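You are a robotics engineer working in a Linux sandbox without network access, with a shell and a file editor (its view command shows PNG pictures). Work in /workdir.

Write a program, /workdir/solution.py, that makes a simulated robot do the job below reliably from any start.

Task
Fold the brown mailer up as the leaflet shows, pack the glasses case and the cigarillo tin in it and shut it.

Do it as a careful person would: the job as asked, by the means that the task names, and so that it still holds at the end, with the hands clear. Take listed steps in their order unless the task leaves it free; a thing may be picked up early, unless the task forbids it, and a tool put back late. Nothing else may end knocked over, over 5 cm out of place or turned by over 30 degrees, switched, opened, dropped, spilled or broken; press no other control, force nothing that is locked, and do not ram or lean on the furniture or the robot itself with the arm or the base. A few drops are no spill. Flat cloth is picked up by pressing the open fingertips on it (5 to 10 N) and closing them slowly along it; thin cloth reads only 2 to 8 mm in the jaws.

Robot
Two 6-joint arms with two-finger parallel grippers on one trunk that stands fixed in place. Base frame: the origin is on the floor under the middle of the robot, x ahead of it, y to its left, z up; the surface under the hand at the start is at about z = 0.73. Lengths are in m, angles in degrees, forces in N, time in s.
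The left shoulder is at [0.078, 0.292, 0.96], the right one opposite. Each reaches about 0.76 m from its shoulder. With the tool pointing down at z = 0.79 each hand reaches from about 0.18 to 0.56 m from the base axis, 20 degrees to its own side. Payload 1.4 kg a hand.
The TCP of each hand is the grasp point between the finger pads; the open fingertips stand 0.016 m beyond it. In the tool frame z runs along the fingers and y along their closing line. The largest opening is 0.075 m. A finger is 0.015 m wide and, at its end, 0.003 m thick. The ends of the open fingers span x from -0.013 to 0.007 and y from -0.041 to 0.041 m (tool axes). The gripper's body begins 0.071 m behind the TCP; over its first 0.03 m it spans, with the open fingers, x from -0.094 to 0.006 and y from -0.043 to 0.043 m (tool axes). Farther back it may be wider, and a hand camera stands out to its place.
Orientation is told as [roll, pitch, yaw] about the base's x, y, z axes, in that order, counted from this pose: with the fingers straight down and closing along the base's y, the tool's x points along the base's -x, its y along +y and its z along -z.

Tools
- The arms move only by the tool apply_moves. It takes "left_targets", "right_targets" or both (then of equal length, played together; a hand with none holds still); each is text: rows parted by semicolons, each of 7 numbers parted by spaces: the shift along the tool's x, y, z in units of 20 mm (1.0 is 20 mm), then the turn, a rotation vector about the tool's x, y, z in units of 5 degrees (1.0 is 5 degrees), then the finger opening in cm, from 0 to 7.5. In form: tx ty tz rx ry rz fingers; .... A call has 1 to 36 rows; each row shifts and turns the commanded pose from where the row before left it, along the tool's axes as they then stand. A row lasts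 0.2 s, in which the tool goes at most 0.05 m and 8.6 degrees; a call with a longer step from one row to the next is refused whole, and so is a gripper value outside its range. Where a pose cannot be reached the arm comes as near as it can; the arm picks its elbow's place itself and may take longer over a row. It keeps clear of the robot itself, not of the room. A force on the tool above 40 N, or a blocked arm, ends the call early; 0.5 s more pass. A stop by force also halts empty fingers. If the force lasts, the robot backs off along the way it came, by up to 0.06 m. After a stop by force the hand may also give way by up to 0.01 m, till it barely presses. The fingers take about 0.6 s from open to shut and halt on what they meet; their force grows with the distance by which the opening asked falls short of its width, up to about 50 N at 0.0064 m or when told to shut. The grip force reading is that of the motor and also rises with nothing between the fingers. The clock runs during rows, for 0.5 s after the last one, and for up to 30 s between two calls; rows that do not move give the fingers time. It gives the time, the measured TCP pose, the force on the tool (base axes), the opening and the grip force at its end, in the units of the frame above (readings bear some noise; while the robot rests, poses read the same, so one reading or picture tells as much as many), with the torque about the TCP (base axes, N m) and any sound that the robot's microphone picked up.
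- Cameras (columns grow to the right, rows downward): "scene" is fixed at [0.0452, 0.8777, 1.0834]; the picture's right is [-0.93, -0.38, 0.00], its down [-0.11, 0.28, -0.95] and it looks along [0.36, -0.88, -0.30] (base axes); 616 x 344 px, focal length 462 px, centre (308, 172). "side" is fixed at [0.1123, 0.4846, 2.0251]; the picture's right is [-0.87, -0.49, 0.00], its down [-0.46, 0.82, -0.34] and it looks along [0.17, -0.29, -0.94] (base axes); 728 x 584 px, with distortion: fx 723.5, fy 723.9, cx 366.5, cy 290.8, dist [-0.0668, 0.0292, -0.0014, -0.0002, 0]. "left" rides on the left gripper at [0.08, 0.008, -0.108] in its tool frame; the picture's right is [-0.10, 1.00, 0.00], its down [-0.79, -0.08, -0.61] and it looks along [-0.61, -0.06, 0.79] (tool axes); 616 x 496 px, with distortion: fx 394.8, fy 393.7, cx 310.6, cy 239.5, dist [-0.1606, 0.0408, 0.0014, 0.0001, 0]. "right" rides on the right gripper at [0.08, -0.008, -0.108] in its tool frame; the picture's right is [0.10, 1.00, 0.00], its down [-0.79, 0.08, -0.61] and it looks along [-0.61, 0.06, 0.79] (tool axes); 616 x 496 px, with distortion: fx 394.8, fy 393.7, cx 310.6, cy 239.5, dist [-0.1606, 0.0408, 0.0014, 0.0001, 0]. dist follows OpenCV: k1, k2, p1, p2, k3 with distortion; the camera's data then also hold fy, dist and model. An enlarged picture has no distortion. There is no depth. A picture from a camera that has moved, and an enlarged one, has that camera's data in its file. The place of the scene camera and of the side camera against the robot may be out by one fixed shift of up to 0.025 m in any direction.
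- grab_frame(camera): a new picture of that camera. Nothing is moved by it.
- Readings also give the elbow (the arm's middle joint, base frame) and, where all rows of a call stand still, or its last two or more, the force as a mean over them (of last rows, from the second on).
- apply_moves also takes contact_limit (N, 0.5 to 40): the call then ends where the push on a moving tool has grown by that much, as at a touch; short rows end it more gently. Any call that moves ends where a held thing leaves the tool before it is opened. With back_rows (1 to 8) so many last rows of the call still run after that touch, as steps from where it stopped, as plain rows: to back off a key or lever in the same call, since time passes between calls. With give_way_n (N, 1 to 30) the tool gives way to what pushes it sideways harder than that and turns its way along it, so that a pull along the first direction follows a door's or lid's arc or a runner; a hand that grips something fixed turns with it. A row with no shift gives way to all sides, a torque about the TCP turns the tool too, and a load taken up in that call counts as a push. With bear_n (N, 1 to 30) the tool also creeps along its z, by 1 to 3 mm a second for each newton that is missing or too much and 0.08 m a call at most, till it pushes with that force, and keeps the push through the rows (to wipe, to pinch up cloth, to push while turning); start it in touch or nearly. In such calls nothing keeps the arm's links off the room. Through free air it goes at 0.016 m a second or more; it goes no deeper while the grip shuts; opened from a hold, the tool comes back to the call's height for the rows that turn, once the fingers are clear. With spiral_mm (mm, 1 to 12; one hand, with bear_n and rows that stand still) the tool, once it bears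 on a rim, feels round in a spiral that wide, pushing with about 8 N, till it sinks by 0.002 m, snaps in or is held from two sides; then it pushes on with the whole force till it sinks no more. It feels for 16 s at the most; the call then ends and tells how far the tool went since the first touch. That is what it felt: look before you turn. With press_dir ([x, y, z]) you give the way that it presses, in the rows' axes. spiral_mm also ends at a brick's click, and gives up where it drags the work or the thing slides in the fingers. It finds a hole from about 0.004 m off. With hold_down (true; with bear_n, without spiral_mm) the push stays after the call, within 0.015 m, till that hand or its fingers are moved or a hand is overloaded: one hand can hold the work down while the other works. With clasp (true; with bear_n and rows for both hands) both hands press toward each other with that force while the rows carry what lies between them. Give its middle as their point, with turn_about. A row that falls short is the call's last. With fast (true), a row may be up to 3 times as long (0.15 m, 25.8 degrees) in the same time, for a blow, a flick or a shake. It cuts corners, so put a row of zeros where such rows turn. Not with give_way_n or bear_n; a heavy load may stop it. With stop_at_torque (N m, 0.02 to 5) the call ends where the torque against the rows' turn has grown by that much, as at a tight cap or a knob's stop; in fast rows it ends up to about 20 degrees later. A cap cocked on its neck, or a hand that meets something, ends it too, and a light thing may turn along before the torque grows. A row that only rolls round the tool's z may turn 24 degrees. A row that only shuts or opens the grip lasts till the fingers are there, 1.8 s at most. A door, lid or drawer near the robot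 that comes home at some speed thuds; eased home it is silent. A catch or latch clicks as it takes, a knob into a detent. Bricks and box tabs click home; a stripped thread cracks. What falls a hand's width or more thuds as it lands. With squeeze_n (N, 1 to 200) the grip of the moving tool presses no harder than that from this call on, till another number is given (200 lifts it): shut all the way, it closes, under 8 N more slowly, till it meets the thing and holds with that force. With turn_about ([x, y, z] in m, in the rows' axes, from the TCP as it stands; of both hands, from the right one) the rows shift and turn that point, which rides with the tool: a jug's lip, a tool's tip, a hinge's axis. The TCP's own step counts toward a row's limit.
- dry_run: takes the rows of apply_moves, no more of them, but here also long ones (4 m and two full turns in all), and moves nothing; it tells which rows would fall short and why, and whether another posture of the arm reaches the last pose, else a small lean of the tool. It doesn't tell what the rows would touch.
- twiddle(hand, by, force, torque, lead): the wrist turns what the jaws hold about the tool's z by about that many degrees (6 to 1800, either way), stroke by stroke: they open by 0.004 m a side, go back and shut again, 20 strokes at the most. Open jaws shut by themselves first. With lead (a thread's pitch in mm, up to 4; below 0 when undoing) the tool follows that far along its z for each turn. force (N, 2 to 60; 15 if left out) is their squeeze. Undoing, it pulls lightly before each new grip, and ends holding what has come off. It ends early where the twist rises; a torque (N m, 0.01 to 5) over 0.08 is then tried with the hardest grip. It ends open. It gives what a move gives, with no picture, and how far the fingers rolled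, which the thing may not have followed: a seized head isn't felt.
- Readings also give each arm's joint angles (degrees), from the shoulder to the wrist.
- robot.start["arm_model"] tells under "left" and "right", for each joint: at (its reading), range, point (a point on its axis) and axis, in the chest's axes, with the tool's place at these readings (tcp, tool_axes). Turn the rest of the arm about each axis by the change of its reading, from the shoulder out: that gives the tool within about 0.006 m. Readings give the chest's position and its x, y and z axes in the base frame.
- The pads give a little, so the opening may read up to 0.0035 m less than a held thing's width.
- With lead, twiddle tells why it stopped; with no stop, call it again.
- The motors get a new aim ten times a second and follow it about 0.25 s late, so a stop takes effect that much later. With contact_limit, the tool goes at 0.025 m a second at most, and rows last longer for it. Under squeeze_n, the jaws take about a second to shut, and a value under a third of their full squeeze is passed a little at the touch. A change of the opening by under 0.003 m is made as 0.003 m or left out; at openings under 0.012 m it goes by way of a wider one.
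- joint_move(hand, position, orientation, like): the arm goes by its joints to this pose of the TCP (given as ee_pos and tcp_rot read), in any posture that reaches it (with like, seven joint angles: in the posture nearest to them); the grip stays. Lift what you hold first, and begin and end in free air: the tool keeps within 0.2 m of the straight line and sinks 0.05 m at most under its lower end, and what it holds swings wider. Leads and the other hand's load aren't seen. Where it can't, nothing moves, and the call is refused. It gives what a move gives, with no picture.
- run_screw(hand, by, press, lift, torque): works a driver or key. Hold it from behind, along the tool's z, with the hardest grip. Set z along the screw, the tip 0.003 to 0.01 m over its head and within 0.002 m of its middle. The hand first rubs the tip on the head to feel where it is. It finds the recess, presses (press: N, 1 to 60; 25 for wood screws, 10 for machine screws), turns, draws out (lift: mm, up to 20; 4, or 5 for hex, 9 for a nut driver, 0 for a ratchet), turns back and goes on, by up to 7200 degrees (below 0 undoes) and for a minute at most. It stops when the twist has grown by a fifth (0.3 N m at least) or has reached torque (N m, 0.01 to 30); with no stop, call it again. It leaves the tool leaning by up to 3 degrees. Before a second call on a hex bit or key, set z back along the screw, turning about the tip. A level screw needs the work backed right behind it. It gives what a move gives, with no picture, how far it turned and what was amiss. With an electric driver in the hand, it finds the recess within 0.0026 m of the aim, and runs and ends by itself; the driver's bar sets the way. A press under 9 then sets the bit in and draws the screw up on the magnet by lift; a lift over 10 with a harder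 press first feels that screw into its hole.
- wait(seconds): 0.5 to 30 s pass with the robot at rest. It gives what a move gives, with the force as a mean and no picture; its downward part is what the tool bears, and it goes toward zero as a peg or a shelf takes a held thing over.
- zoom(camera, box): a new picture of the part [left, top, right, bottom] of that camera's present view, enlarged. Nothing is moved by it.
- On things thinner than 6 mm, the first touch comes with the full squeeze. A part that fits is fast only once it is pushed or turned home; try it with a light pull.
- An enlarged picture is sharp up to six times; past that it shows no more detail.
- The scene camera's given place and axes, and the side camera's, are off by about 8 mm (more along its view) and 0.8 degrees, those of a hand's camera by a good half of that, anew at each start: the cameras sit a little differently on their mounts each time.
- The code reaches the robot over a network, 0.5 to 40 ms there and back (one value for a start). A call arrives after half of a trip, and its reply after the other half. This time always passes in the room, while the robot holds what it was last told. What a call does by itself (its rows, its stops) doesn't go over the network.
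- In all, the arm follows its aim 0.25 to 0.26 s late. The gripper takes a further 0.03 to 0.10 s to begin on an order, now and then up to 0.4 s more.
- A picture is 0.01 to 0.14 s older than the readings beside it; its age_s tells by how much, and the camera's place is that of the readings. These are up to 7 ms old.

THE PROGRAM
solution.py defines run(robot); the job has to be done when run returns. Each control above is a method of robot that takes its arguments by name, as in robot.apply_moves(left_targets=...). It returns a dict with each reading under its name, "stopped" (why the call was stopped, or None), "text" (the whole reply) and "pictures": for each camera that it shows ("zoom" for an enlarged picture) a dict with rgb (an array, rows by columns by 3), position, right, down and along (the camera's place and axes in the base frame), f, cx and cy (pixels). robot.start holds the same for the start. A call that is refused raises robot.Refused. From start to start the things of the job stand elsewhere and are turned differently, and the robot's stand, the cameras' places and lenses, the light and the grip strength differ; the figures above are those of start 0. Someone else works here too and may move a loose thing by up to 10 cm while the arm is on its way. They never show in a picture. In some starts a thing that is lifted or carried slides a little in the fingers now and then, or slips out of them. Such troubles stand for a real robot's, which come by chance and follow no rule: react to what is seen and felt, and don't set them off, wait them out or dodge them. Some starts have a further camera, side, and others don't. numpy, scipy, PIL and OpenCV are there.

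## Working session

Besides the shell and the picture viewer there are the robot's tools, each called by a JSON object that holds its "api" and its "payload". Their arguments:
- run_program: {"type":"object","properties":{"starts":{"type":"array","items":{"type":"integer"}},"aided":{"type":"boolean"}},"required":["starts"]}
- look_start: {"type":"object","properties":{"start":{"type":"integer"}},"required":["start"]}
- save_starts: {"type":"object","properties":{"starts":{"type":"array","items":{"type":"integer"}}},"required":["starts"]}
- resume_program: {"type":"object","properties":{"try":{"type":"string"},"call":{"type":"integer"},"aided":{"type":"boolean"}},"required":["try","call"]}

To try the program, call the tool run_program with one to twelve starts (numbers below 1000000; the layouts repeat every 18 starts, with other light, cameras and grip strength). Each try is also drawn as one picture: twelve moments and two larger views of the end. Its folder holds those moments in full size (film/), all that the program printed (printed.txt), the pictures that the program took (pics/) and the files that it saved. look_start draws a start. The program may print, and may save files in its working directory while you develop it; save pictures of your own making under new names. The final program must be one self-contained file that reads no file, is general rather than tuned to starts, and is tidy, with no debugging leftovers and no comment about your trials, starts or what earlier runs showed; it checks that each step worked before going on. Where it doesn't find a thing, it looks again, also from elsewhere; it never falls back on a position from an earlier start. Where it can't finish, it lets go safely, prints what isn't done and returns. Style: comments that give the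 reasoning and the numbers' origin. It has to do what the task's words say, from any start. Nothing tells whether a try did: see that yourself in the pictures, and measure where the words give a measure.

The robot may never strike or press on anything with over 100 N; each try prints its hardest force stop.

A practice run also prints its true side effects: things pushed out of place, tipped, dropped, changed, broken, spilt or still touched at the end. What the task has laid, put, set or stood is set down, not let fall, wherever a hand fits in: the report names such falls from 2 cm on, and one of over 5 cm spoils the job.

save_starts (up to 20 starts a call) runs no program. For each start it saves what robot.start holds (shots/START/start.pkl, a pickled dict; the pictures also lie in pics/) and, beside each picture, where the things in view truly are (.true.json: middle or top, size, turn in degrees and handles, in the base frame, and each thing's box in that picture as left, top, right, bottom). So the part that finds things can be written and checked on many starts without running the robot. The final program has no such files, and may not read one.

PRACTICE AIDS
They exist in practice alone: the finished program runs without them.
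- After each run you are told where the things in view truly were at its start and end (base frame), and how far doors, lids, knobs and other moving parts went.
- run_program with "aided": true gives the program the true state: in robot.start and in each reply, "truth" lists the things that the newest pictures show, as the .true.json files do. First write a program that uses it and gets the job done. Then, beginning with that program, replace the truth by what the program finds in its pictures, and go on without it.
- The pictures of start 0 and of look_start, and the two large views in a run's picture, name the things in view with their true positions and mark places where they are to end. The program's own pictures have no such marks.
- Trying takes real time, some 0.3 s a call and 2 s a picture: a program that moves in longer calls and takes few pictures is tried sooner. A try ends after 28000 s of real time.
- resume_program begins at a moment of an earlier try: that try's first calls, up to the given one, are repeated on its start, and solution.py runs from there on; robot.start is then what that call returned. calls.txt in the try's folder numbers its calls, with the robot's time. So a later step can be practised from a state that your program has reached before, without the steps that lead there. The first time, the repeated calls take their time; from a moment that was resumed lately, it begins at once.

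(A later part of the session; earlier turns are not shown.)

{"api": "resume_program", "payload": {"try": "011_start11", "call": 32, "aided": true}}

```text
start 11: the program ran to its end; ended at 162 s after 18 calls; force stops 0; side effects: parcel is still touched; parcel left side is still touched; picture: runs/012_start11/film.png
truly, at the start (base frame, m): brown mailer middle [0.306, 0.027, 0.731], turned -104.0 degrees; glasses case middle [0.404, -0.417, 0.748], turned -29.0 degrees; brown mailer inside top [0.31, 0.026, 0.733], turned -104.0 degrees; cigarillo tin middle [0.446, -0.34, 0.747], turned -29.0 degrees; grey parts board middle [0.424, -0.38, 0.734], turned -29.0 degrees; brown mailer front wall middle [0.216, 0.049, 0.731], turned to 0.0 degrees (shut 90.0, open 0.0); brown mailer back wall middle [0.397, 0.005, 0.731], turned to -0.0 degrees (shut 90.0, open 0.0); brown mailer right inner wall middle [0.258, -0.174, 0.731], turned to 0.0 degrees (shut 90.0, open 0.0); brown mailer left outer wall middle [0.338, 0.156, 0.731], turned to -0.0 degrees (shut 90.0, open 0.0); brown mailer left front ear middle [0.246, 0.166, 0.731], turned to -0.0 degrees (shut 90.0, open 0.0); brown mailer right outer wall middle [0.275, -0.102, 0.731], turned to -0.0 degrees (shut 90.0, open 0.0); brown mailer right front ear middle [0.189, -0.069, 0.731], turned to -0.0 degrees (shut 90.0, open 0.0); brown mailer right back ear middle [0.367, -0.113, 0.731], turned to 0.0 degrees (shut 90.0, open 0.0); brown mailer right wall top middle [0.266, -0.138, 0.731], turned to 0.0 degrees (shut 90.0, open 0.0); brown mailer left wall top middle [0.347, 0.192, 0.731], turned to 0.0 degrees (shut 90.0, open 0.0); brown mailer left back ear middle [0.424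, 0.123, 0.731], turned to 0.0 degrees (shut 90.0, open 0.0)
truly, at the end (base frame, m): brown mailer middle [0.307, 0.027, 0.732], turned -104.0 degrees; glasses case middle [0.404, -0.417, 0.748], turned -29.0 degrees; brown mailer inside top [0.31, 0.026, 0.733], turned -104.0 degrees; cigarillo tin middle [0.446, -0.34, 0.747], turned -29.0 degrees; brown mailer left outer wall middle [0.338, 0.156, 0.731], turned to -0.0 degrees (shut 90.0, open 0.0); brown mailer right back ear middle [0.373, -0.089, 0.758], turned to 84.5 degrees (shut 90.0, open 0.0); brown mailer left back ear middle [0.424, 0.123, 0.731], turned to 0.0 degrees (shut 90.0, open 0.0); brown mailer left wall top middle [0.346, 0.192, 0.731], turned to 0.1 degrees (shut 90.0, open 0.0); brown mailer right outer wall middle [0.275, -0.102, 0.732], turned to -0.0 degrees (shut 90.0, open 0.0); brown mailer right wall top middle [0.267, -0.138, 0.732], turned to -0.0 degrees (shut 90.0, open 0.0); brown mailer right inner wall middle [0.258, -0.174, 0.732], turned to 0.0 degrees (shut 90.0, open 0.0); brown mailer left inner wall middle [0.355, 0.228, 0.732], turned to -0.0 degrees (shut 90.0, open 0.0); brown mailer right lid wing middle [0.46, -0.126, 0.732], turned to -0.0 degrees (shut 90.0, open 0.0); brown mailer back wall middle [0.397, 0.005, 0.731], turned to 0.0 degrees (shut 90.0, open 0.0); brown mailer left front ear middle [0.246, 0.166, 0.732], turned to 0.0 degrees (shut 90.0, open 0.0); brown mailer left lid wing middle [0.512, 0.093, 0.731], turned to 0.0 degrees (shut 90.0, open 0.0)
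truly, parts that move: brown mailer front wall turns from 90 (shut) to 0 (open) degrees: 0 at the start, 0 to 0 on the way, -0 at the end; brown mailer back wall turns from 90 (shut) to 0 (open) degrees: -0 at the start, -0 to -0 on the way, 0 at the end; brown mailer right inner wall turns from 90 (shut) to 0 (open) degrees: 0 at the start, 0 to 0 on the way, 0 at the end; brown mailer left outer wall turns from 90 (shut) to 0 (open) degrees: -0 at the start, -0 to -0 on the way, -0 at the end; brown mailer left front ear turns from 90 (shut) to 0 (open) degrees: -0 at the start, -0 to -0 on the way, 0 at the end; brown mailer right outer wall turns from 90 (shut) to 0 (open) degrees: -0 at the start, -0 to -0 on the way, -0 at the end; brown mailer right front ear turns from 90 (shut) to 0 (open) degrees: -0 at the start, -0 to -0 on the way, -0 at the end; brown mailer right back ear turns from 90 (shut) to 0 (open) degrees: 0 at the start, 0 to 157.2 on the way, 84.5 at the end
40 tip [  86.8 -142.2   29.6] F [ 0.  -3.8 -0.2] bearR=32 
50 tip [  86.9 -138.6   34.8] F [ 1.  -3.9  0.2] bearR=38 
60 tip [  86.9 -130.9   42.7] F [-0.5 -4.1  1.6] bearR=49 
rel tip [  86.1 -164.7   47.1] F [ 2.1  1.2 -0.3] bearR=21 
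wait tip [  86.8 -165.7   47.2] F [ 1.   2.  -0.8] bearR=21 
rdy tip [  83.5 -169.2   10.2] F [-1.  -0.2  0.7] bearR=21 
80 tip [  85.7 -111.1   37.7] F [-2.5 -2.1  0.3] bearR=72 
rel tip [  85.  -134.9   11.5] F [-0.2  0.9  2.2] bearR=37 
100 tip [ 84.8 -95.5  39.6] F [-1.1 -2.9  0.6] bearR=92 
rel tip [  85.9 -135.2   11.4] F [-0.4 -0.5  1.4] bearR=47 
120 tip [ 85.4 -79.6  35.6] F [-2.1 -2.2  1.2] bearR=116 
rel tip [  86.5 -134.9   11.4] F [0.5 1.2 0.4] bearR=60 
140 tip [ 85.4 -67.7  27.9] F [-1.2 -1.9  1.4] bearR=137 
rel tip [  85.1 -134.7   11.8] F [-0.3  0.   1.7] bearR=72 
160 tip [ 85.1 -60.2  17. ] F [-2.3 -2.5  0.7] bearR=157 
rel tip [  86.6 -135.3   11.2] F [-1.1  1.4  1.8] bearR=84 
wait tip [  85.3 -137.5    9. ] F [0.1 0.2 0.8] bearR=84 
SAVED ear at call 50
```

```bash
cd /workdir && ls dev && cat dev/base.py dev/vis.py
```

```text
an1.py
an2.py
apex.py
arm.py
base.py
base_old.py
dbg.py
e1.py
e2.py
e3.py
e4.py
e5.py
e6.py
e7.py
e8.py
e9.py
est.py
mk.sh
pnp.py
rect.py
rect2.py
sheet.py
vis.py
import numpy as np
import cv2
from scipy.spatial.transform import Rotation as Rot

R0 = np.diag([-1.0, 1.0, -1.0])
UP = np.array([0.0, 0.0, 1.0])
HANDS = ('left', 'right')

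def unit(v):
    v = np.asarray(v, float)
    return v / np.linalg.norm(v)

def turn(axis, deg):
    return Rot.from_rotvec(unit(axis) * np.radians(deg)).as_matrix()

def from_rpy(rpy):
    return Rot.from_euler('xyz', rpy, degrees=True).as_matrix() @ R0

def to_rpy(R):
    return Rot.from_matrix(R @ R0).as_euler('xyz', degrees=True)

def rotvec(R):
    return cv2.Rodrigues(np.ascontiguousarray(R))[0].ravel()

def rotmat(v):
    return cv2.Rodrigues(np.asarray(v, float))[0]

class Kin:
    def __init__(self, m, chest):
        k = [0, 1, 3, 4, 5, 6]
        self.at = np.radians(np.array(m['at'])[k])
        self.lim = np.radians(np.array(m['range'])[k])
        self.pt = np.array(m['point'])[k] + chest
        self.ax = np.array([unit(m['axis'][i]) for i in k])
        self.p0 = np.array(m['tcp']) + chest
        u, _, vt = np.linalg.svd(np.array(m['tool_axes']).T)
        self.R0 = u @ vt
    def fk(self, q):
        R, t = np.eye(3), np.zeros(3)
        pts, axs = [], []
        for i in range(6):
            pts.append(R @ self.pt[i] + t); axs.append(R @ self.ax[i])
            Ri = rotmat(self.ax[i] * (q[i] - self.at[i]))
            t = t + R @ (self.pt[i] - Ri @ self.pt[i]); R = R @ Ri
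        return R @ self.p0 + t, R @ self.R0, np.array(pts), np.array(axs)
    def jac(self, q):
        p, R, pts, axs = self.fk(q)
        return p, R, np.vstack([np.cross(axs, p - pts).T, axs.T])
    def ik(self, p, R, q0, n=40):
        q = np.array(q0, float)
        W = np.array([1, 1, 1, .2, .2, .2])
        for _ in range(n):
            pc, Rc, J = self.jac(q)
            e = np.r_[p - pc, rotvec(R @ Rc.T)] * W
            if np.linalg.norm(e) < 3e-5: break
            J = J * W[:, None]
            dq = np.linalg.solve(J.T @ J + 1e-5 * np.eye(6), J.T @ e)
            dq *= min(1, 0.4 / np.abs(dq).max())
            q = np.clip(q + dq, self.lim[:, 0], self.lim[:, 1])
        return q, np.linalg.norm(e)


# ---- mailer model (mm, flat blank frame: u toward the lid, v to the left)
def _mirror(half):
    return half + [(u, -v) for u, v in half[::-1]]

def _blank():
    P = {}
    P['base'] = (None, None, None, [(-59, -98), (59, -98), (59, 98), (-59, 98)])
    P['front'] = ('base', (-59, 0), (0, 1), _mirror([(-116, 0.1), (-118.5, 7), (-127, 11), (-127, 95), (-59, 95)]))
    P['back'] = ('base', (59, 0), (0, -1), _mirror([(127, 95), (59, 95)]))
    P['lid'] = ('back', (127, 0), (0, -1), _mirror([(241.5, 87.5), (127, 87.5)]))
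    P['flap'] = ('lid', (241.5, 0), (0, -1), _mirror([(302.5, 60), (300.5, 69.5), (296, 76), (289, 80.5), (281, 82), (241.5, 82)]))
    ear = [(62.3, 95), (62.3, 145.3), (66, 149.3), (108.7, 149.3), (122.7, 124.5), (124.5, 95)]
    for n, s in (('L', 1), ('R', -1)):
        def add(name, parent, v, pts):
            P[name + n] = (parent, (0, s * v), (s, 0), [(a, s * b) for a, b in pts])
        add('fear', 'front', 95, [(-u, v) for u, v in ear])
        add('bear', 'back', 95, ear)
        add('outer', 'base', 98.2, [(59, 98.2), (60.5, 104), (60.5, 166.3), (-60.5, 166.3), (-60.5, 104), (-59, 98.2)])
        add('top', 'outer' + n, 166.3, [(56.2, 166.3), (56, 173), (-56, 173), (-56.2, 166.3)])
        add('inner', 'top' + n, 173, [(56, 173), (53, 238.3), (-53, 238.3), (-56, 173)])
        add('wing', 'lid', 87.5, [(129.8, 87.5), (131.2, 97), (135, 106), (141, 115), (151.4, 126), (164.8, 136.7), (178, 145.3), (213.5, 145.3), (234.6, 87.5)])
    out = {}
    for name, (parent, at, axis, pts) in P.items():
        pts = np.array(pts, float) / 1000
        if np.sum(pts[:, 0] * np.roll(pts[:, 1], -1) - pts[:, 1] * np.roll(pts[:, 0], -1)) < 0:
            pts = pts[::-1]
        out[name] = dict(parent=parent, poly=pts, at=None if at is None else np.array([*at, 0]) / 1000,
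                         axis=None if axis is None else np.array([*axis, 0.0]))
    return out

PANELS = _blank()
NAMES = list(PANELS)
HALF = 0.0015
TABLE = 0.73

def inside(poly, p):
    a, b = poly, np.roll(poly, -1, 0)
    x, y = p[:, :1], p[:, 1:2]
    cross = ((a[:, 1] > y) != (b[:, 1] > y)) & (x < a[:, 0] + (y - a[:, 1]) * (b[:, 0] - a[:, 0]) / (b[:, 1] - a[:, 1] + 1e-12))
    return cross.sum(1) % 2 == 1

def _edge_points(gap=0.004):
    pts, tan, idx, cut = [], [], [], []
    for i, name in enumerate(NAMES):
        loops = [PANELS[name]['poly']]
        if name == 'base':
            for su in (1, -1):
                for sv in (1, -1):
                    u, v = sorted([su * 0.0185, su * 0.0435]), sorted([sv * 0.089, sv * 0.094])
                    loops.append(np.array([(u[0], v[0]), (u[0], v[1]), (u[1], v[1]), (u[1], v[0])]))
        for k, loop in enumerate(loops):
            for a, b in zip(loop, np.roll(loop, -1, 0)):
                length = np.linalg.norm(b - a)
                if length < 0.0045: continue
                n = max(1, int(length / gap))
                t = (b - a) / length
                p = a + np.outer((np.arange(n) + 0.5) / n, b - a)
                beyond = p + 0.0008 * np.array([t[1], -t[0]])
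                free = np.ones(n, bool)
                if k == 0:
                    for o in NAMES: free &= ~inside(PANELS[o]['poly'], beyond)
                pts += list(p); tan += [t] * n; idx += [i] * n; cut += list(free)
    z = np.zeros((len(pts), 1))
    return np.hstack([pts, z]), np.hstack([tan, z]), np.array(idx), np.array(cut)

EDGE_P, EDGE_T, EDGE_I, EDGE_CUT = _edge_points()

def fold(ang):
    """Rotation and shift of every panel from the flat blank's frame to the box frame (mid-plane at z=0)."""
    Rs, ts = {}, {}
    for name, p in PANELS.items():
        if p['parent'] is None:
            Rs[name], ts[name] = np.eye(3), np.array([0, 0, HALF])
        else:
            H = rotmat(p['axis'] * np.radians(ang.get(name, 0.0)))
            Rp = Rs[p['parent']]
            Rs[name], ts[name] = Rp @ H, ts[p['parent']] + Rp @ (p['at'] - H @ p['at'])
    return np.array([Rs[n] for n in NAMES]), np.array([ts[n] for n in NAMES])

class View:
    def __init__(self, pic):
        self.rgb = pic['rgb']
        u, _, vt = np.linalg.svd(np.array([pic['right'], pic['down'], pic['along']], float).T)
        self.R, self.p = u @ vt, np.array(pic['position'], float)
        self.f = np.array([pic['f'], pic.get('fy', pic['f'])], float)
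        self.c = np.array([pic['cx'], pic['cy']], float)
        self.dist = np.array(pic.get('dist', np.zeros(5)), float)
        self.size = np.array(self.rgb.shape[1::-1])
        im = cv2.GaussianBlur(self.rgb.astype(np.float32), (0, 0), 0.7)
        self.im = im
        self.warm = (im[..., 0] - im[..., 2]) / (im[..., 0] + im[..., 2] + 25)
    def pix(self, C):
        """Pixels of points in the camera's frame."""
        xy = C[..., :2] / np.maximum(C[..., 2:], 1e-3)
        x, y = xy[..., 0], xy[..., 1]
        r2 = np.minimum(x * x + y * y, 1.6)
        k1, k2, p1, p2, k3 = self.dist
        g = 1 + r2 * (k1 + r2 * (k2 + r2 * k3))
        d = np.stack([x * g + 2 * p1 * x * y + p2 * (r2 + 2 * x * x), y * g + p1 * (r2 + 2 * y * y) + 2 * p2 * x * y], -1)
        return d * self.f + self.c - 0.5
    def project(self, P):
        return self.pix((np.asarray(P) - self.p) @ self.R)
    def rays(self, px):
        K = np.array([[self.f[0], 0, self.c[0] - 0.5], [0, self.f[1], self.c[1] - 0.5], [0, 0, 1]])
        xy = cv2.undistortPointsIter(np.asarray(px, float).reshape(-1, 1, 2), K, self.dist, None, None, (3, 20, 1e-6))[:, 0]
        return np.hstack([xy, np.ones((len(xy), 1))]) @ self.R.T
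    def on_plane(self, px, z):
        d = self.rays(px)
        return self.p + d * ((z - self.p[2]) / d[:, 2:])
    def sample(self, img, px):
        px = px.astype(np.float32)
        return cv2.remap(img, px[..., 0], px[..., 1], cv2.INTER_LINEAR, borderMode=cv2.BORDER_REPLICATE)
```

```bash
cd /workdir && cat dev/est.py dev/arm.py dev/dbg.py dev/e9.py dev/mk.sh
```

```text
HINGES = NAMES[1:]
def _moves(hinge, name):
    while name is not None and name != hinge:
        name = PANELS[name]['parent']
    return name == hinge
CARRIES = np.array([[_moves(h, n) for n in NAMES] for h in HINGES])
APEX = np.array([0.006, 0.039, 0.0135])
LAG_GAIN = np.array([0.3, 0.1, 0.08, 0.17, 0.2, 0.2])

def gravity_torque(kin, q):
    p, R, pts, axs = kin.fk(q)
    hand = p + R @ [-0.044, 0, -0.13]
    loads = [(1.0, hand, 6), (0.6, pts[3], 3), (0.6, (pts[2] + pts[3]) / 2, 3), (1.0, (pts[1] + pts[2]) / 2, 2)]
    tau = np.zeros(6)
    for m, c, n in loads:
        d = c - pts[:n]
        tau[:n] += 9.8 * m * (d[:, 0] * axs[:n, 1] - d[:, 1] * axs[:n, 0])
    return tau

def tip_pixel(view, guess):
    x, y = np.round(guess).astype(int)
    win = cv2.resize(view.im[y - 40:y + 50, x - 45:x + 45].mean(-1), None, fx=4, fy=4, interpolation=cv2.INTER_CUBIC)
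    dark, light = np.percentile(win[240:], 10), np.percentile(win[:160], 25)
    if light < dark * 1.5 + 8: return None
    n, lab, st, _ = cv2.connectedComponentsWithStats((win < (dark + light) / 2).astype(np.uint8))
    k = [i for i in range(1, n) if st[i, 1] + st[i, 3] == 360 and st[i, 4] > 3000]
    if len(k) != 1 or st[k[0], 1] < 8: return None
    rows, cols = np.nonzero(lab == k[0])
    top = rows < rows.min() + 24
    if not 300 < top.sum() < 1400: return None
    return np.array([cols[top].mean() + 0.5, rows[top].mean() + 0.5]) / 4 - 0.5 + [x - 45, y - 40]

class World:
    def __init__(self, kin):
        self.kin = kin
        self.at, x, s = {}, [], []
        def add(name, mean, sd):
            self.at[name] = slice(len(x), len(x) + len(sd)); x.extend(mean); s.extend(sd)
        for h in HANDS:
            add(h, np.radians([0] * 6 + [0, 0.1, 1, 1]), np.radians([1, 1.3, 1.5, 1.7, 1.7, 2, 0.1, 0.2, 0.7, 0.7]))
            add(h + ' cam', [0] * 3, np.radians([0.5] * 3))
        for c in ('scene', 'side'):
            add(c, [0] * 6, [0.015] * 3 + [0.015] * 3)
        add('box', [0] * 3, [0.1, 0.1, 0.5])
        add('fold', [0] * len(HINGES), [1e-3] * len(HINGES))
        add('play', [0] * 6, [1] * 6)
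        self.x, self.P = np.array(x, float), np.diag(np.array(s) ** 2)
        self.mount = {h: np.zeros(3) for h in HANDS}
        self.local = {h: np.zeros(6) for h in HANDS}
    def basis(self, h, q):
        tau = gravity_torque(self.kin[h], q) - [0, 8, 4.5, 0, 0, 0]
        return np.hstack([np.eye(6), np.diag(tau)[:, 1:5]])
    def offset(self, h, q):
        return self.basis(h, q) @ self.x[self.at[h]] + self.local[h]
    def frame(self, x=None):
        bx, by, a = (self.x if x is None else x)[self.at['box']]
        return rotmat(UP * a), np.array([bx, by, TABLE])
    def angles(self, x=None):
        return dict(zip(HINGES, np.degrees((self.x if x is None else x)[self.at['fold']])))
    def panels(self, x=None):
        Rb, c = self.frame(x)
        Rs, ts = fold(self.angles(x))
        return Rb @ Rs, ts @ Rb.T + c
    def loosen(self, i, sd, keep=True):
        if not keep:
            self.P[i, :] = 0; self.P[:, i] = 0
        self.P[i, i] += sd ** 2
    def camera(self, shot, x):
        """Camera pose, and its twist (shift of its place, turn) per state variable."""
        A = np.zeros((6, len(x)))
        name = shot['name']
        if name in HANDS:
            Bq = self.basis(name, shot['q'])
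            q = shot['q'] + LAG_GAIN * shot['lag'] + Bq @ x[self.at[name]] + x[self.at['play']]
            p, R, pts, axs = self.kin[name].fk(q)
            D = rotmat(x[self.at[name + ' cam']])
            tip = APEX * [1, 0, 1]
            pc = p + R @ (tip + D @ (shot['p'] + self.mount[name] - tip))
            J = np.vstack([np.cross(axs, pc - pts).T, axs.T])
            A[:, self.at[name]] = J @ Bq
            A[:, self.at['play']] = J
            A[:, self.at[name + ' cam']] = np.vstack([np.cross(R.T, pc - p - R @ tip).T, R])
            return R @ D @ shot['R'], pc, A
        d = x[self.at[name]]
        A[:, self.at[name]] = np.eye(6)
        return rotmat(d[3:]) @ shot['R'], shot['p'] + d[:3], A
    def edges(self, shot, x, sel):
        """Pixels, outward normals and Jacobian along the normals of the model's edge points."""
        v = shot['view']
        Rc, pc, A = self.camera(shot, x)
        Rs, ts = self.panels(x)
        i = EDGE_I[sel]
        face = np.sign(np.sum(Rs[:, :, 2] * (pc - ts), 1))
        P = np.einsum('nij,nj->ni', Rs[i], EDGE_P[sel] + np.outer(face[i] * HALF, UP)) + ts[i]
        T = np.einsum('nij,nj->ni', Rs[i], EDGE_T[sel])
        N = np.cross(T, Rs[i][:, :, 2])
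        C = (P - pc) @ Rc
        a = v.pix(C)
        G = np.stack([(v.pix(C + 1e-5 * Rc[k]) - a) / 1e-5 for k in range(3)], -1)
        t = np.einsum('nij,nj->ni', G, T)
        n = np.stack([t[:, 1], -t[:, 0]], 1) / (np.linalg.norm(t, axis=1)[:, None] + 1e-9)
        g = np.einsum('ni,nij->nj', n, G)
        flip = np.where(np.sum(g * N, 1) < 0, -1, 1)[:, None]
        n, g = n * flip, g * flip
        J = -np.hstack([g, np.cross(P - pc, g)]) @ A
        c = self.frame(x)[1]
        J[:, self.at['box']] = np.column_stack([g[:, :2], np.cross(P - c, g)[:, 2]])
        M = np.cross(P, g)
        for k, hname in enumerate(HINGES):
            ax = Rs[k + 1] @ PANELS[hname]['axis']; piv = Rs[k + 1] @ PANELS[hname]['at'] + ts[k + 1]
            J[:, self.at['fold'].start + k] = CARRIES[k][i] * (M @ ax - g @ np.cross(ax, piv))
        ok = (C[:, 2] > 0.03) & (np.abs(C[:, :2]).max(1) < C[:, 2]) & (a > 5).all(1) & (a < v.size - 5).all(1)
        return a, n, J, ok, P
    def fit(self, shot, x0, ranges):
        v = shot['view']
        sel = np.nonzero(EDGE_CUT)[0]
        x = x0.copy()
        Pi = np.linalg.inv(self.P)
        for reach in ranges:
            a, n, J, ok, _ = self.edges(shot, x, sel)
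            s = np.arange(-reach - 2, reach + 2.1)
            px = a[:, None] + s[None, :, None] * n[:, None]
            k = v.sample(v.warm, px)
            g = (k[:, :-4] + 1.5 * k[:, 1:-3] - 1.5 * k[:, 3:-1] - k[:, 4:]) / 2.5
            g[v.sample(shot['mask'], px)[:, 2:-2] > 0] = 0
            j = np.clip((g * np.exp(-0.5 * (s[2:-2] / reach) ** 2)).argmax(1), 1, g.shape[1] - 2)
            i = np.arange(len(j))
            d = s[2:-2][j] + np.clip(0.5 * (g[i, j - 1] - g[i, j + 1]) / np.minimum(g[i, j - 1] - 2 * g[i, j] + g[i, j + 1], -1e-6), -1, 1)
            ok &= g[i, j] > 0.04
            dx = np.zeros(len(x)); sc = max(0.7, reach / 4)
            for _ in range(4):
                r = d - J @ dx
                w = ok / (1 + (r / sc) ** 2) ** 2 / sc ** 2 / 8
                H = J.T @ (J * w[:, None]) + Pi
                dx = np.linalg.solve(H, J.T @ (w * d) - Pi @ (x - self.x))
            x += dx
        good = ok & (np.abs(d - J @ dx) < 1.5)
        return dict(x=x, H=H, good=int(good.sum()), seen=int(ok.sum()), cost=(x - self.x) @ Pi @ (x - self.x))
    def update(self, shot, tries=6, seed=0):
        v = shot['view']
        m = ((v.im.mean(-1) < 75) & (v.warm < 0.12)).astype(np.uint8)
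        shot['mask'] = cv2.dilate(cv2.morphologyEx(m, cv2.MORPH_OPEN, np.ones((9, 9), np.uint8)), np.ones((9, 9), np.uint8)).astype(np.float32)
        pl = self.at['play']
        self.x[pl] = 0
        for i, sd in zip(range(pl.start, pl.stop), np.radians([0.15, 0.2, 0.2, 0.3, 0.35, 0.35])):
            self.loosen(i, sd, keep=False)
        rng = np.random.default_rng(seed)
        L = np.linalg.cholesky(self.P + 1e-14 * np.eye(len(self.x)))
        best = None
        for k in range(tries):
            f = self.fit(shot, self.x + (k > 0) * L @ rng.normal(size=len(self.x)), (40, 30, 20, 12, 8, 5, 4, 3)[(k == 0) * 2:])
            if best is None or f['good'] - f['cost'] > best['good'] - best['cost']: best = f
        if best['good'] > 50:
            self.x, self.P = best['x'], np.linalg.inv(best['H'])
            self.P = (self.P + self.P.T) / 2
            if shot['name'] in HANDS: self.local[shot['name']] = self.x[pl].copy()
        return best

STIFF = np.array([80, 80, 80, 10, 10, 10.0])

class Halt(Exception):
    pass

class Arm:
    def __init__(self, name, start, world):
        self.name, self.world, self.kin = name, world, world.kin[name]
        self.cmd = (np.array(start[name + '_ee_pos']), from_rpy(start[name + '_tcp_rot']))
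        self.grip = float(np.clip(start[name + '_opening'] * 100, 0, 7.5))
        self.read(start)
        self.play = np.zeros(6)
        self.aim = self.true()
        self.q_aim = self.q + world.offset(name, self.q)
        self.push, self.touch = np.zeros(3), np.array([0, 0, 0.016])
    def read(self, r):
        h = self.name
        self.p_read, self.R_read = np.array(r[h + '_ee_pos']), from_rpy(r[h + '_tcp_rot'])
        q = np.radians(np.array(r[h + '_joint angles'])[[0, 1, 3, 4, 5, 6]])
        self.q = self.kin.ik(self.p_read, self.R_read, q, 3)[0]
        self.lag = self.q - self.kin.ik(*self.cmd, self.q, 6)[0]
        self.force, self.opening = np.array(r[h + '_ft_force']), r[h + '_opening']
    def q_true(self):
        return self.q + LAG_GAIN * self.lag + self.world.offset(self.name, self.q)
    def true(self):
        return self.kin.fk(self.q_true())[:2]
    def band(self, q):
        return np.radians([0.4, 0.3 + 0.09 * abs(gravity_torque(self.kin, q)[1]), 0.75, 0.7, 0.65, 0.6])
    def command(self, p, R, push):
        """The pose to command so that the hand truly comes to p, R."""
        q, err = self.kin.ik(p, R, self.q_aim)
        if err > 0.004: raise Halt('the %s arm cannot reach %s' % (self.name, np.round(p, 3)))
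        d = self.band(q)
        self.play = np.clip(self.play + 4 * (q - self.q_aim), -d, d)
        self.aim, self.q_aim, self.push = (p, R), q, push
        return self.target()
    def target(self):
        off = self.world.offset(self.name, self.q_aim - self.world.offset(self.name, self.q_aim))
        _, R, J = self.kin.jac(self.q_aim)
        load = J.T @ np.r_[self.push, np.cross(R @ self.touch, self.push)] / STIFF
        q = self.q_aim - off + (self.play + load) * (1 + LAG_GAIN)
        return self.kin.fk(np.clip(q, self.kin.lim[:, 0] + 0.005, self.kin.lim[:, 1] - 0.005))[:2]
    def rows(self, pose, grip):
        p0, Ra = self.cmd
        p, R = pose
        rv = rotvec(Ra.T @ R)
        n = int(max(np.linalg.norm(p - p0) / 0.049, np.degrees(np.linalg.norm(rv)) / 8.5)) + 1
        self.grip = grip
        return n, rv
    def row(self, pose, grip):
        p0, Ra = self.cmd
        self.cmd, self.grip = pose, grip
        return ' '.join('%.5f' % x for x in [*(Ra.T @ (pose[0] - p0) / 0.02), *(np.degrees(rotvec(Ra.T @ pose[1])) / 5), grip])

def between(a, b, t):
    return a[0] + (b[0] - a[0]) * t, a[1] @ rotmat(rotvec(a[1].T @ b[1]) * t)

def gaps(a, b, step, dang):
    return int(np.ceil(max(np.linalg.norm(b[0] - a[0]) / step, np.degrees(np.linalg.norm(rotvec(a[1].T @ b[1]))) / dang, 1 - 1e-9)))

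class Rig:
    def __init__(self, robot):
        self.robot = robot
        s = self.last = robot.start
        chest = np.array(s['chest position'])
        self.world = World({h: Kin(s['arm_model'][h], chest) for h in HANDS})
        self.arm = {h: Arm(h, s, self.world) for h in HANDS}
    def send(self, cmds, **kw):
        """cmds: per hand, a list of (commanded pose, grip)."""
        n = max(len(c) for c in cmds.values())
        seq, at = [], {h: self.arm[h].cmd for h in cmds}
        for i in range(n):
            nxt = {h: c[min(i, len(c) - 1)] for h, c in cmds.items()}
            m = max(gaps(at[h], nxt[h][0], 0.049, 8.5) for h in cmds)
            seq += [{h: (between(at[h], nxt[h][0], (k + 1) / m), nxt[h][1]) for h in cmds} for k in range(m)]
            at = {h: nxt[h][0] for h in cmds}
        for a in range(0, len(seq), 36):
            args = {h + '_targets': ';'.join(self.arm[h].row(*s[h]) for s in seq[a:a + 36]) for h in cmds}
            self.take(self.robot.apply_moves(**args, **kw))
            if 'out of reach' in self.last['text']: print('SHORT', [l[:200] for l in self.last['text'].split('\n') if 'out of reach' in l])
            if self.last['stopped']:
                print('STOP', self.last['stopped'])
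                break
    def take(self, r):
        self.last = r
        for a in self.arm.values(): a.read(r)
    def move(self, step=0.025, dang=6, rest=0, **kw):
        cmds = {}
        for h in HANDS:
            if h not in kw: continue
            a = self.arm[h]; out = []; grip = a.grip
            for w in kw.pop(h):
                p, R, g, F = (list(w) + [None] * 3)[:4]
                to = (a.aim[0] if p is None else np.array(p, float), a.aim[1] if R is None else R)
                grip = grip if g is None else g
                fr, F0 = a.aim, a.push
                F = F0 if F is None else np.array(F, float)
                n = max(gaps(fr, to, step, dang), int(np.ceil(np.linalg.norm(F - F0) / 2)))
                out += [(a.command(*between(fr, to, (i + 1) / n), F0 + (F - F0) * (i + 1) / n), grip) for i in range(n)]
            cmds[h] = out + out[-1:] * rest
        self.send(cmds, **kw)
    def settle(self, h, tol=0.0015, tries=5):
        """Nudge the joints that rest short of their aim."""
        a = self.arm[h]
        for _ in range(tries):
            p, R = a.true()
            if np.linalg.norm(p - a.aim[0]) < tol and np.linalg.norm(rotvec(R.T @ a.aim[1])) < 0.03: return True
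            e = a.q_aim - a.q_true()
            J = a.kin.jac(a.q_aim)[2]
            big = np.linalg.norm(J[:3] * e, axis=0) > tol * 0.4
            big |= np.abs(e) > 0.015
            d = a.band(a.q_aim)
            now = (-a.lag * (1 + LAG_GAIN) - e) / (1 + LAG_GAIN)
            push = np.where(np.sign(e) == np.sign(-a.lag), np.maximum(np.abs(a.lag), 0.8 * d), 0.8 * d) * np.sign(e)
            a.play = np.where(big, np.clip(push, -2 * d, 2 * d), now)
            self.send({h: [(a.target(), a.grip)]})
        return False
    def shoot(self, name, box=None):
        r = self.robot.grab_frame(camera=name) if box is None else self.robot.zoom(camera=name, box=box)
        return self.shot(name, r['pictures'][name if box is None else 'zoom'])
    def shot(self, name, pic):
        v = View(pic)
        if name not in HANDS:
            return dict(name=name, view=v, R=v.R, p=v.p)
        a = self.arm[name]
        return dict(name=name, view=v, R=a.R_read.T @ v.R, p=a.R_read.T @ (v.p - a.p_read), q=a.q.copy(), lag=a.lag.copy())
    def find_tips(self, shot):
        h = shot['name']; v = shot['view']; a = self.arm[h]
        half = APEX[1] - (0.075 - a.opening) / 2
        px = [tip_pixel(v, v.pix((APEX * [1, 0, 1] + [0, s * half, 0] - shot['p']) @ shot['R'])) for s in (-1, 1)]
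        if px[0] is None or px[1] is None: return None
        r = v.rays(np.array(px)) @ v.R @ shot['R'].T
        t = np.linalg.lstsq(np.stack([-r[0], r[1]], 1), [0, 2 * half, 0], rcond=None)[0]
        if np.linalg.norm(r[1] * t[1] - r[0] * t[0] - [0, 2 * half, 0]) > 0.002: return None
        return APEX * [1, 0, 1] - shot['p'] - (r[0] * t[0] + r[1] * t[1]) / 2
    def B(self, u, v, z):
        Rb, c = self.world.frame()
        return c + Rb @ np.array([u, v, z]) / 1000
    def inB(self, p):
        Rb, c = self.world.frame()
        return (p - c) @ Rb * 1000

import pickle, os
np.set_printoptions(precision=1, suppress=True, linewidth=200)
def truth(r):
    return {t['name'].replace('brown mailer', '').strip() or 'box': t for t in r.get('truth', [])}
SHORT = {'front wall': 'front', 'back wall': 'back', 'lid': 'lid'}
for _s, _n in (('left', 'L'), ('right', 'R')):
    SHORT.update({_s + ' front ear': 'fear' + _n, _s + ' back ear': 'bear' + _n, _s + ' outer wall': 'outer' + _n, _s + ' wall top': 'top' + _n, _s + ' inner wall': 'inner' + _n, _s + ' lid wing': 'wing' + _n})
def tangles(r):
    return {SHORT.get(n, 'flap' if 'flap' in n else n): t['now'] for n, t in truth(r).items() if 'now' in t}
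def angles(r):
    T = truth(r)
    s = ' '.join('%s=%.0f' % (n, a) for n, a in tangles(r).items() if abs(a) > 0.7)
    if 'box' in T: s += ' box %s %s t%s' % (T['box']['centre'], T['box']['yaw'] + 90, T['box']['tilt'])
    return s
def look(robot, c, p, half):
    cam = robot.start['pictures'].get(c) or CAMS[c]; d = np.array(p) - cam['position']
    H, W = cam['rgb'].shape[:2]
    z = d @ cam['along']; x = cam['cx'] + cam['f'] * (d @ cam['right']) / z; y = cam['cy'] + cam['f'] * (d @ cam['down']) / z
    w = cam['f'] * half / z
    return robot.zoom(camera=c, box=[int(max(0, x - w * W / H)), int(max(0, y - w)), int(min(W, x + w * W / H)), int(min(H, y + w))])
CAMS = {}
class Counted:
    def __init__(self, robot, n=0): self._r, self.n, self.start, self.Refused = robot, n, robot.start, robot.Refused
    def __getattr__(self, k):
        def f(**kw):
            self.n += 1
            return getattr(self._r, k)(**kw)
        return f
def save(rig, name):
    r = rig.robot; rig.robot = None
    CAMS.update({c: p for c, p in r.start['pictures'].items() if c in ('scene', 'side')})
    pickle.dump(dict(n=r.n, cams=CAMS, last=rig.last, world={k: v for k, v in vars(rig.world).items() if k != 'kin'}, kin={h: vars(k) for h, k in rig.world.kin.items()},
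                     arm={h: {k: v for k, v in vars(a).items() if k not in ('world', 'kin')} for h, a in rig.arm.items()},
                     extra={k: v for k, v in vars(rig).items() if k not in ('robot', 'last', 'world', 'arm')}), open('%s.pkl' % name, 'wb'))
    rig.robot = r
    print('SAVED', name, 'at call', r.n)
def load(robot, path, cls=None):
    d = pickle.load(open(path, 'rb'))
    rig = object.__new__(cls or Rig); rig.robot = Counted(robot, d['n']); rig.last = d['last']; CAMS.update(d['cams'])
    rig.robot.start = dict(robot.start, pictures=dict(CAMS))
    rig.world = object.__new__(World); vars(rig.world).update(d['world']); rig.world.kin = {}
    rig.arm = {}; vars(rig).update(d['extra'])
    for h in HANDS:
        k = rig.world.kin[h] = object.__new__(Kin); vars(k).update(d['kin'][h])
        a = rig.arm[h] = object.__new__(Arm); a.push, a.touch = np.zeros(3), np.array([0, 0, 0.016]); vars(a).update(d['arm'][h]); a.world, a.kin = rig.world, k
    return rig
def quick_calib(robot):
    rig = Rig(Counted(robot)); W = rig.world
    T = truth(robot.start)
    W.x[W.at['box']] = [*T['box']['centre'][:2], np.radians(T['box']['yaw'] + 90)]
    i = W.at['box'].start
    for k, sd in enumerate((0.0005, 0.0005, 0.005)): W.loosen(i + k, sd, keep=False)
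    rig.move(left=[([0.27, 0.5, 0.98], turn(UP, 30) @ R0, 7.5)], right=[([0.3, -0.35, 0.98], R0, 7.5)])
    for h, sg in (('left', 1), ('right', -1)):
        home = rig.arm[h].aim
        tips = []
        for u, v, z, yaw, tilt in ((60, 100, 150, 0, 0), (20, 120, 100, -60, 20), (60, 60, 100, 50, 10)):
            p = rig.B(u, sg * v, z)
            out = unit(np.r_[(p - [0.06, sg * 0.3, 0])[:2], 0])
            far = np.linalg.norm((p - [0.06, sg * 0.3, 0])[:2])
            R = turn(np.cross(out, UP), tilt + max(0, far - 0.42) * 200) @ turn(UP, np.degrees(np.arctan2(out[1], out[0])) + sg * yaw) @ R0
            rig.move(**{h: [(p, R)]}, rest=2)
            s = rig.shoot(h); t = rig.find_tips(s)
            if t is not None: tips.append(t); W.mount[h] = np.median(tips, 0)
            f = W.update(s)
            print(h, None if t is None else t * 1000, f['good'], f['seen'], '%.1f' % f['cost'], np.degrees(W.x[W.at[h]]), np.degrees(W.local[h]))
        rig.move(**{h: [home]})
    return rig
def sync(rig):
    T = truth(rig.last); W = rig.world
    m = {'box': (0, 0)}
    A = tangles(rig.last)
    for n, uv in (('front wall', (-59, 0)), ('back wall', (59, 0)), ('left outer wall', (0, 98.2)), ('right outer wall', (0, -98.2))):
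        if n in T: m[n] = uv
    pts = {k: T[k].get('pivot', T[k]['centre']) for k in m}
    yaw = np.radians(T['box']['yaw'] + 90)
    W.x[W.at['box']] = [*T['box']['centre'][:2], yaw]
    if len(m) >= 4:
        a = np.array([complex(*m[k]) / 1000 for k in m]); b = np.array([complex(*pts[k][:2]) for k in m])
        r = np.sum((b - b.mean()) * np.conj(a - a.mean())); r /= abs(r); r = r + np.exp(1j * yaw); r /= abs(r); t = b.mean() - r * a.mean()
        W.x[W.at['box']] = [t.real, t.imag, np.angle(r)]
    for n, v in A.items():
        if n in HINGES: W.x[W.at['fold'].start + HINGES.index(n)] = np.radians(v)
    return W.frame()[0]
def run(robot):
    rig = load(robot, '/workdir/runs/011_start11/ear.pkl'); W = rig.world
    Rb = sync(rig)
    a = rig.arm['right']; l = rig.arm['left']
    tip = a.touch
    def show(tag=''):
        p, R = a.true(); print(tag, 'tip', rig.inB(p + R @ tip), 'F', a.force @ Rb, angles(rig.last).split('box')[0])
    Rr = a.aim[1]
    P = lambda u, v, z: rig.B(u, v, z) - Rr @ tip
    def arc(th, L, N=0):
        t = np.radians(th)
        return (P(88, -95 - L * np.cos(t), 1 + L * np.sin(t)), Rr, None, Rb @ (N * np.array([0, np.cos(t), -np.sin(t)])))
    for th in (40, 50, 60):
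        rig.move(right=[arc(th, 54, 4)], step=0.003); show(th)
    rig.move(right=[(P(88, -165, 50), None, None, [0, 0, 0])], step=0.005); show('rel')
    rig.take(rig.robot.wait(seconds=5)); show('wait')
    tip = a.touch = np.array([0, 0, 0.016])
    Rr = Rb @ turn([1, 0, 0], 25) @ R0
    rig.move(right=[(P(88, -170, 50), Rr, 0), (P(88, -165, 12),)], step=0.01); show('rdy')
    for top in (80, 100, 120, 140, 160):
        rig.move(right=[arc(th, 40) for th in range(15, top + 1, 5)], step=0.005, rest=3); show(top)
        rig.move(right=[arc(th, 40) for th in range(top, 14, -5)], step=0.005); show('rel')
    rig.take(rig.robot.wait(seconds=30)); show('wait')
    look(rig.robot, 'side', rig.B(60, -100, 20), 0.1)
    save(rig, 'ear')
#!/bin/bash
cd /workdir/dev; cat "$@" > ../solution.py; python3 -m py_compile ../solution.py
```

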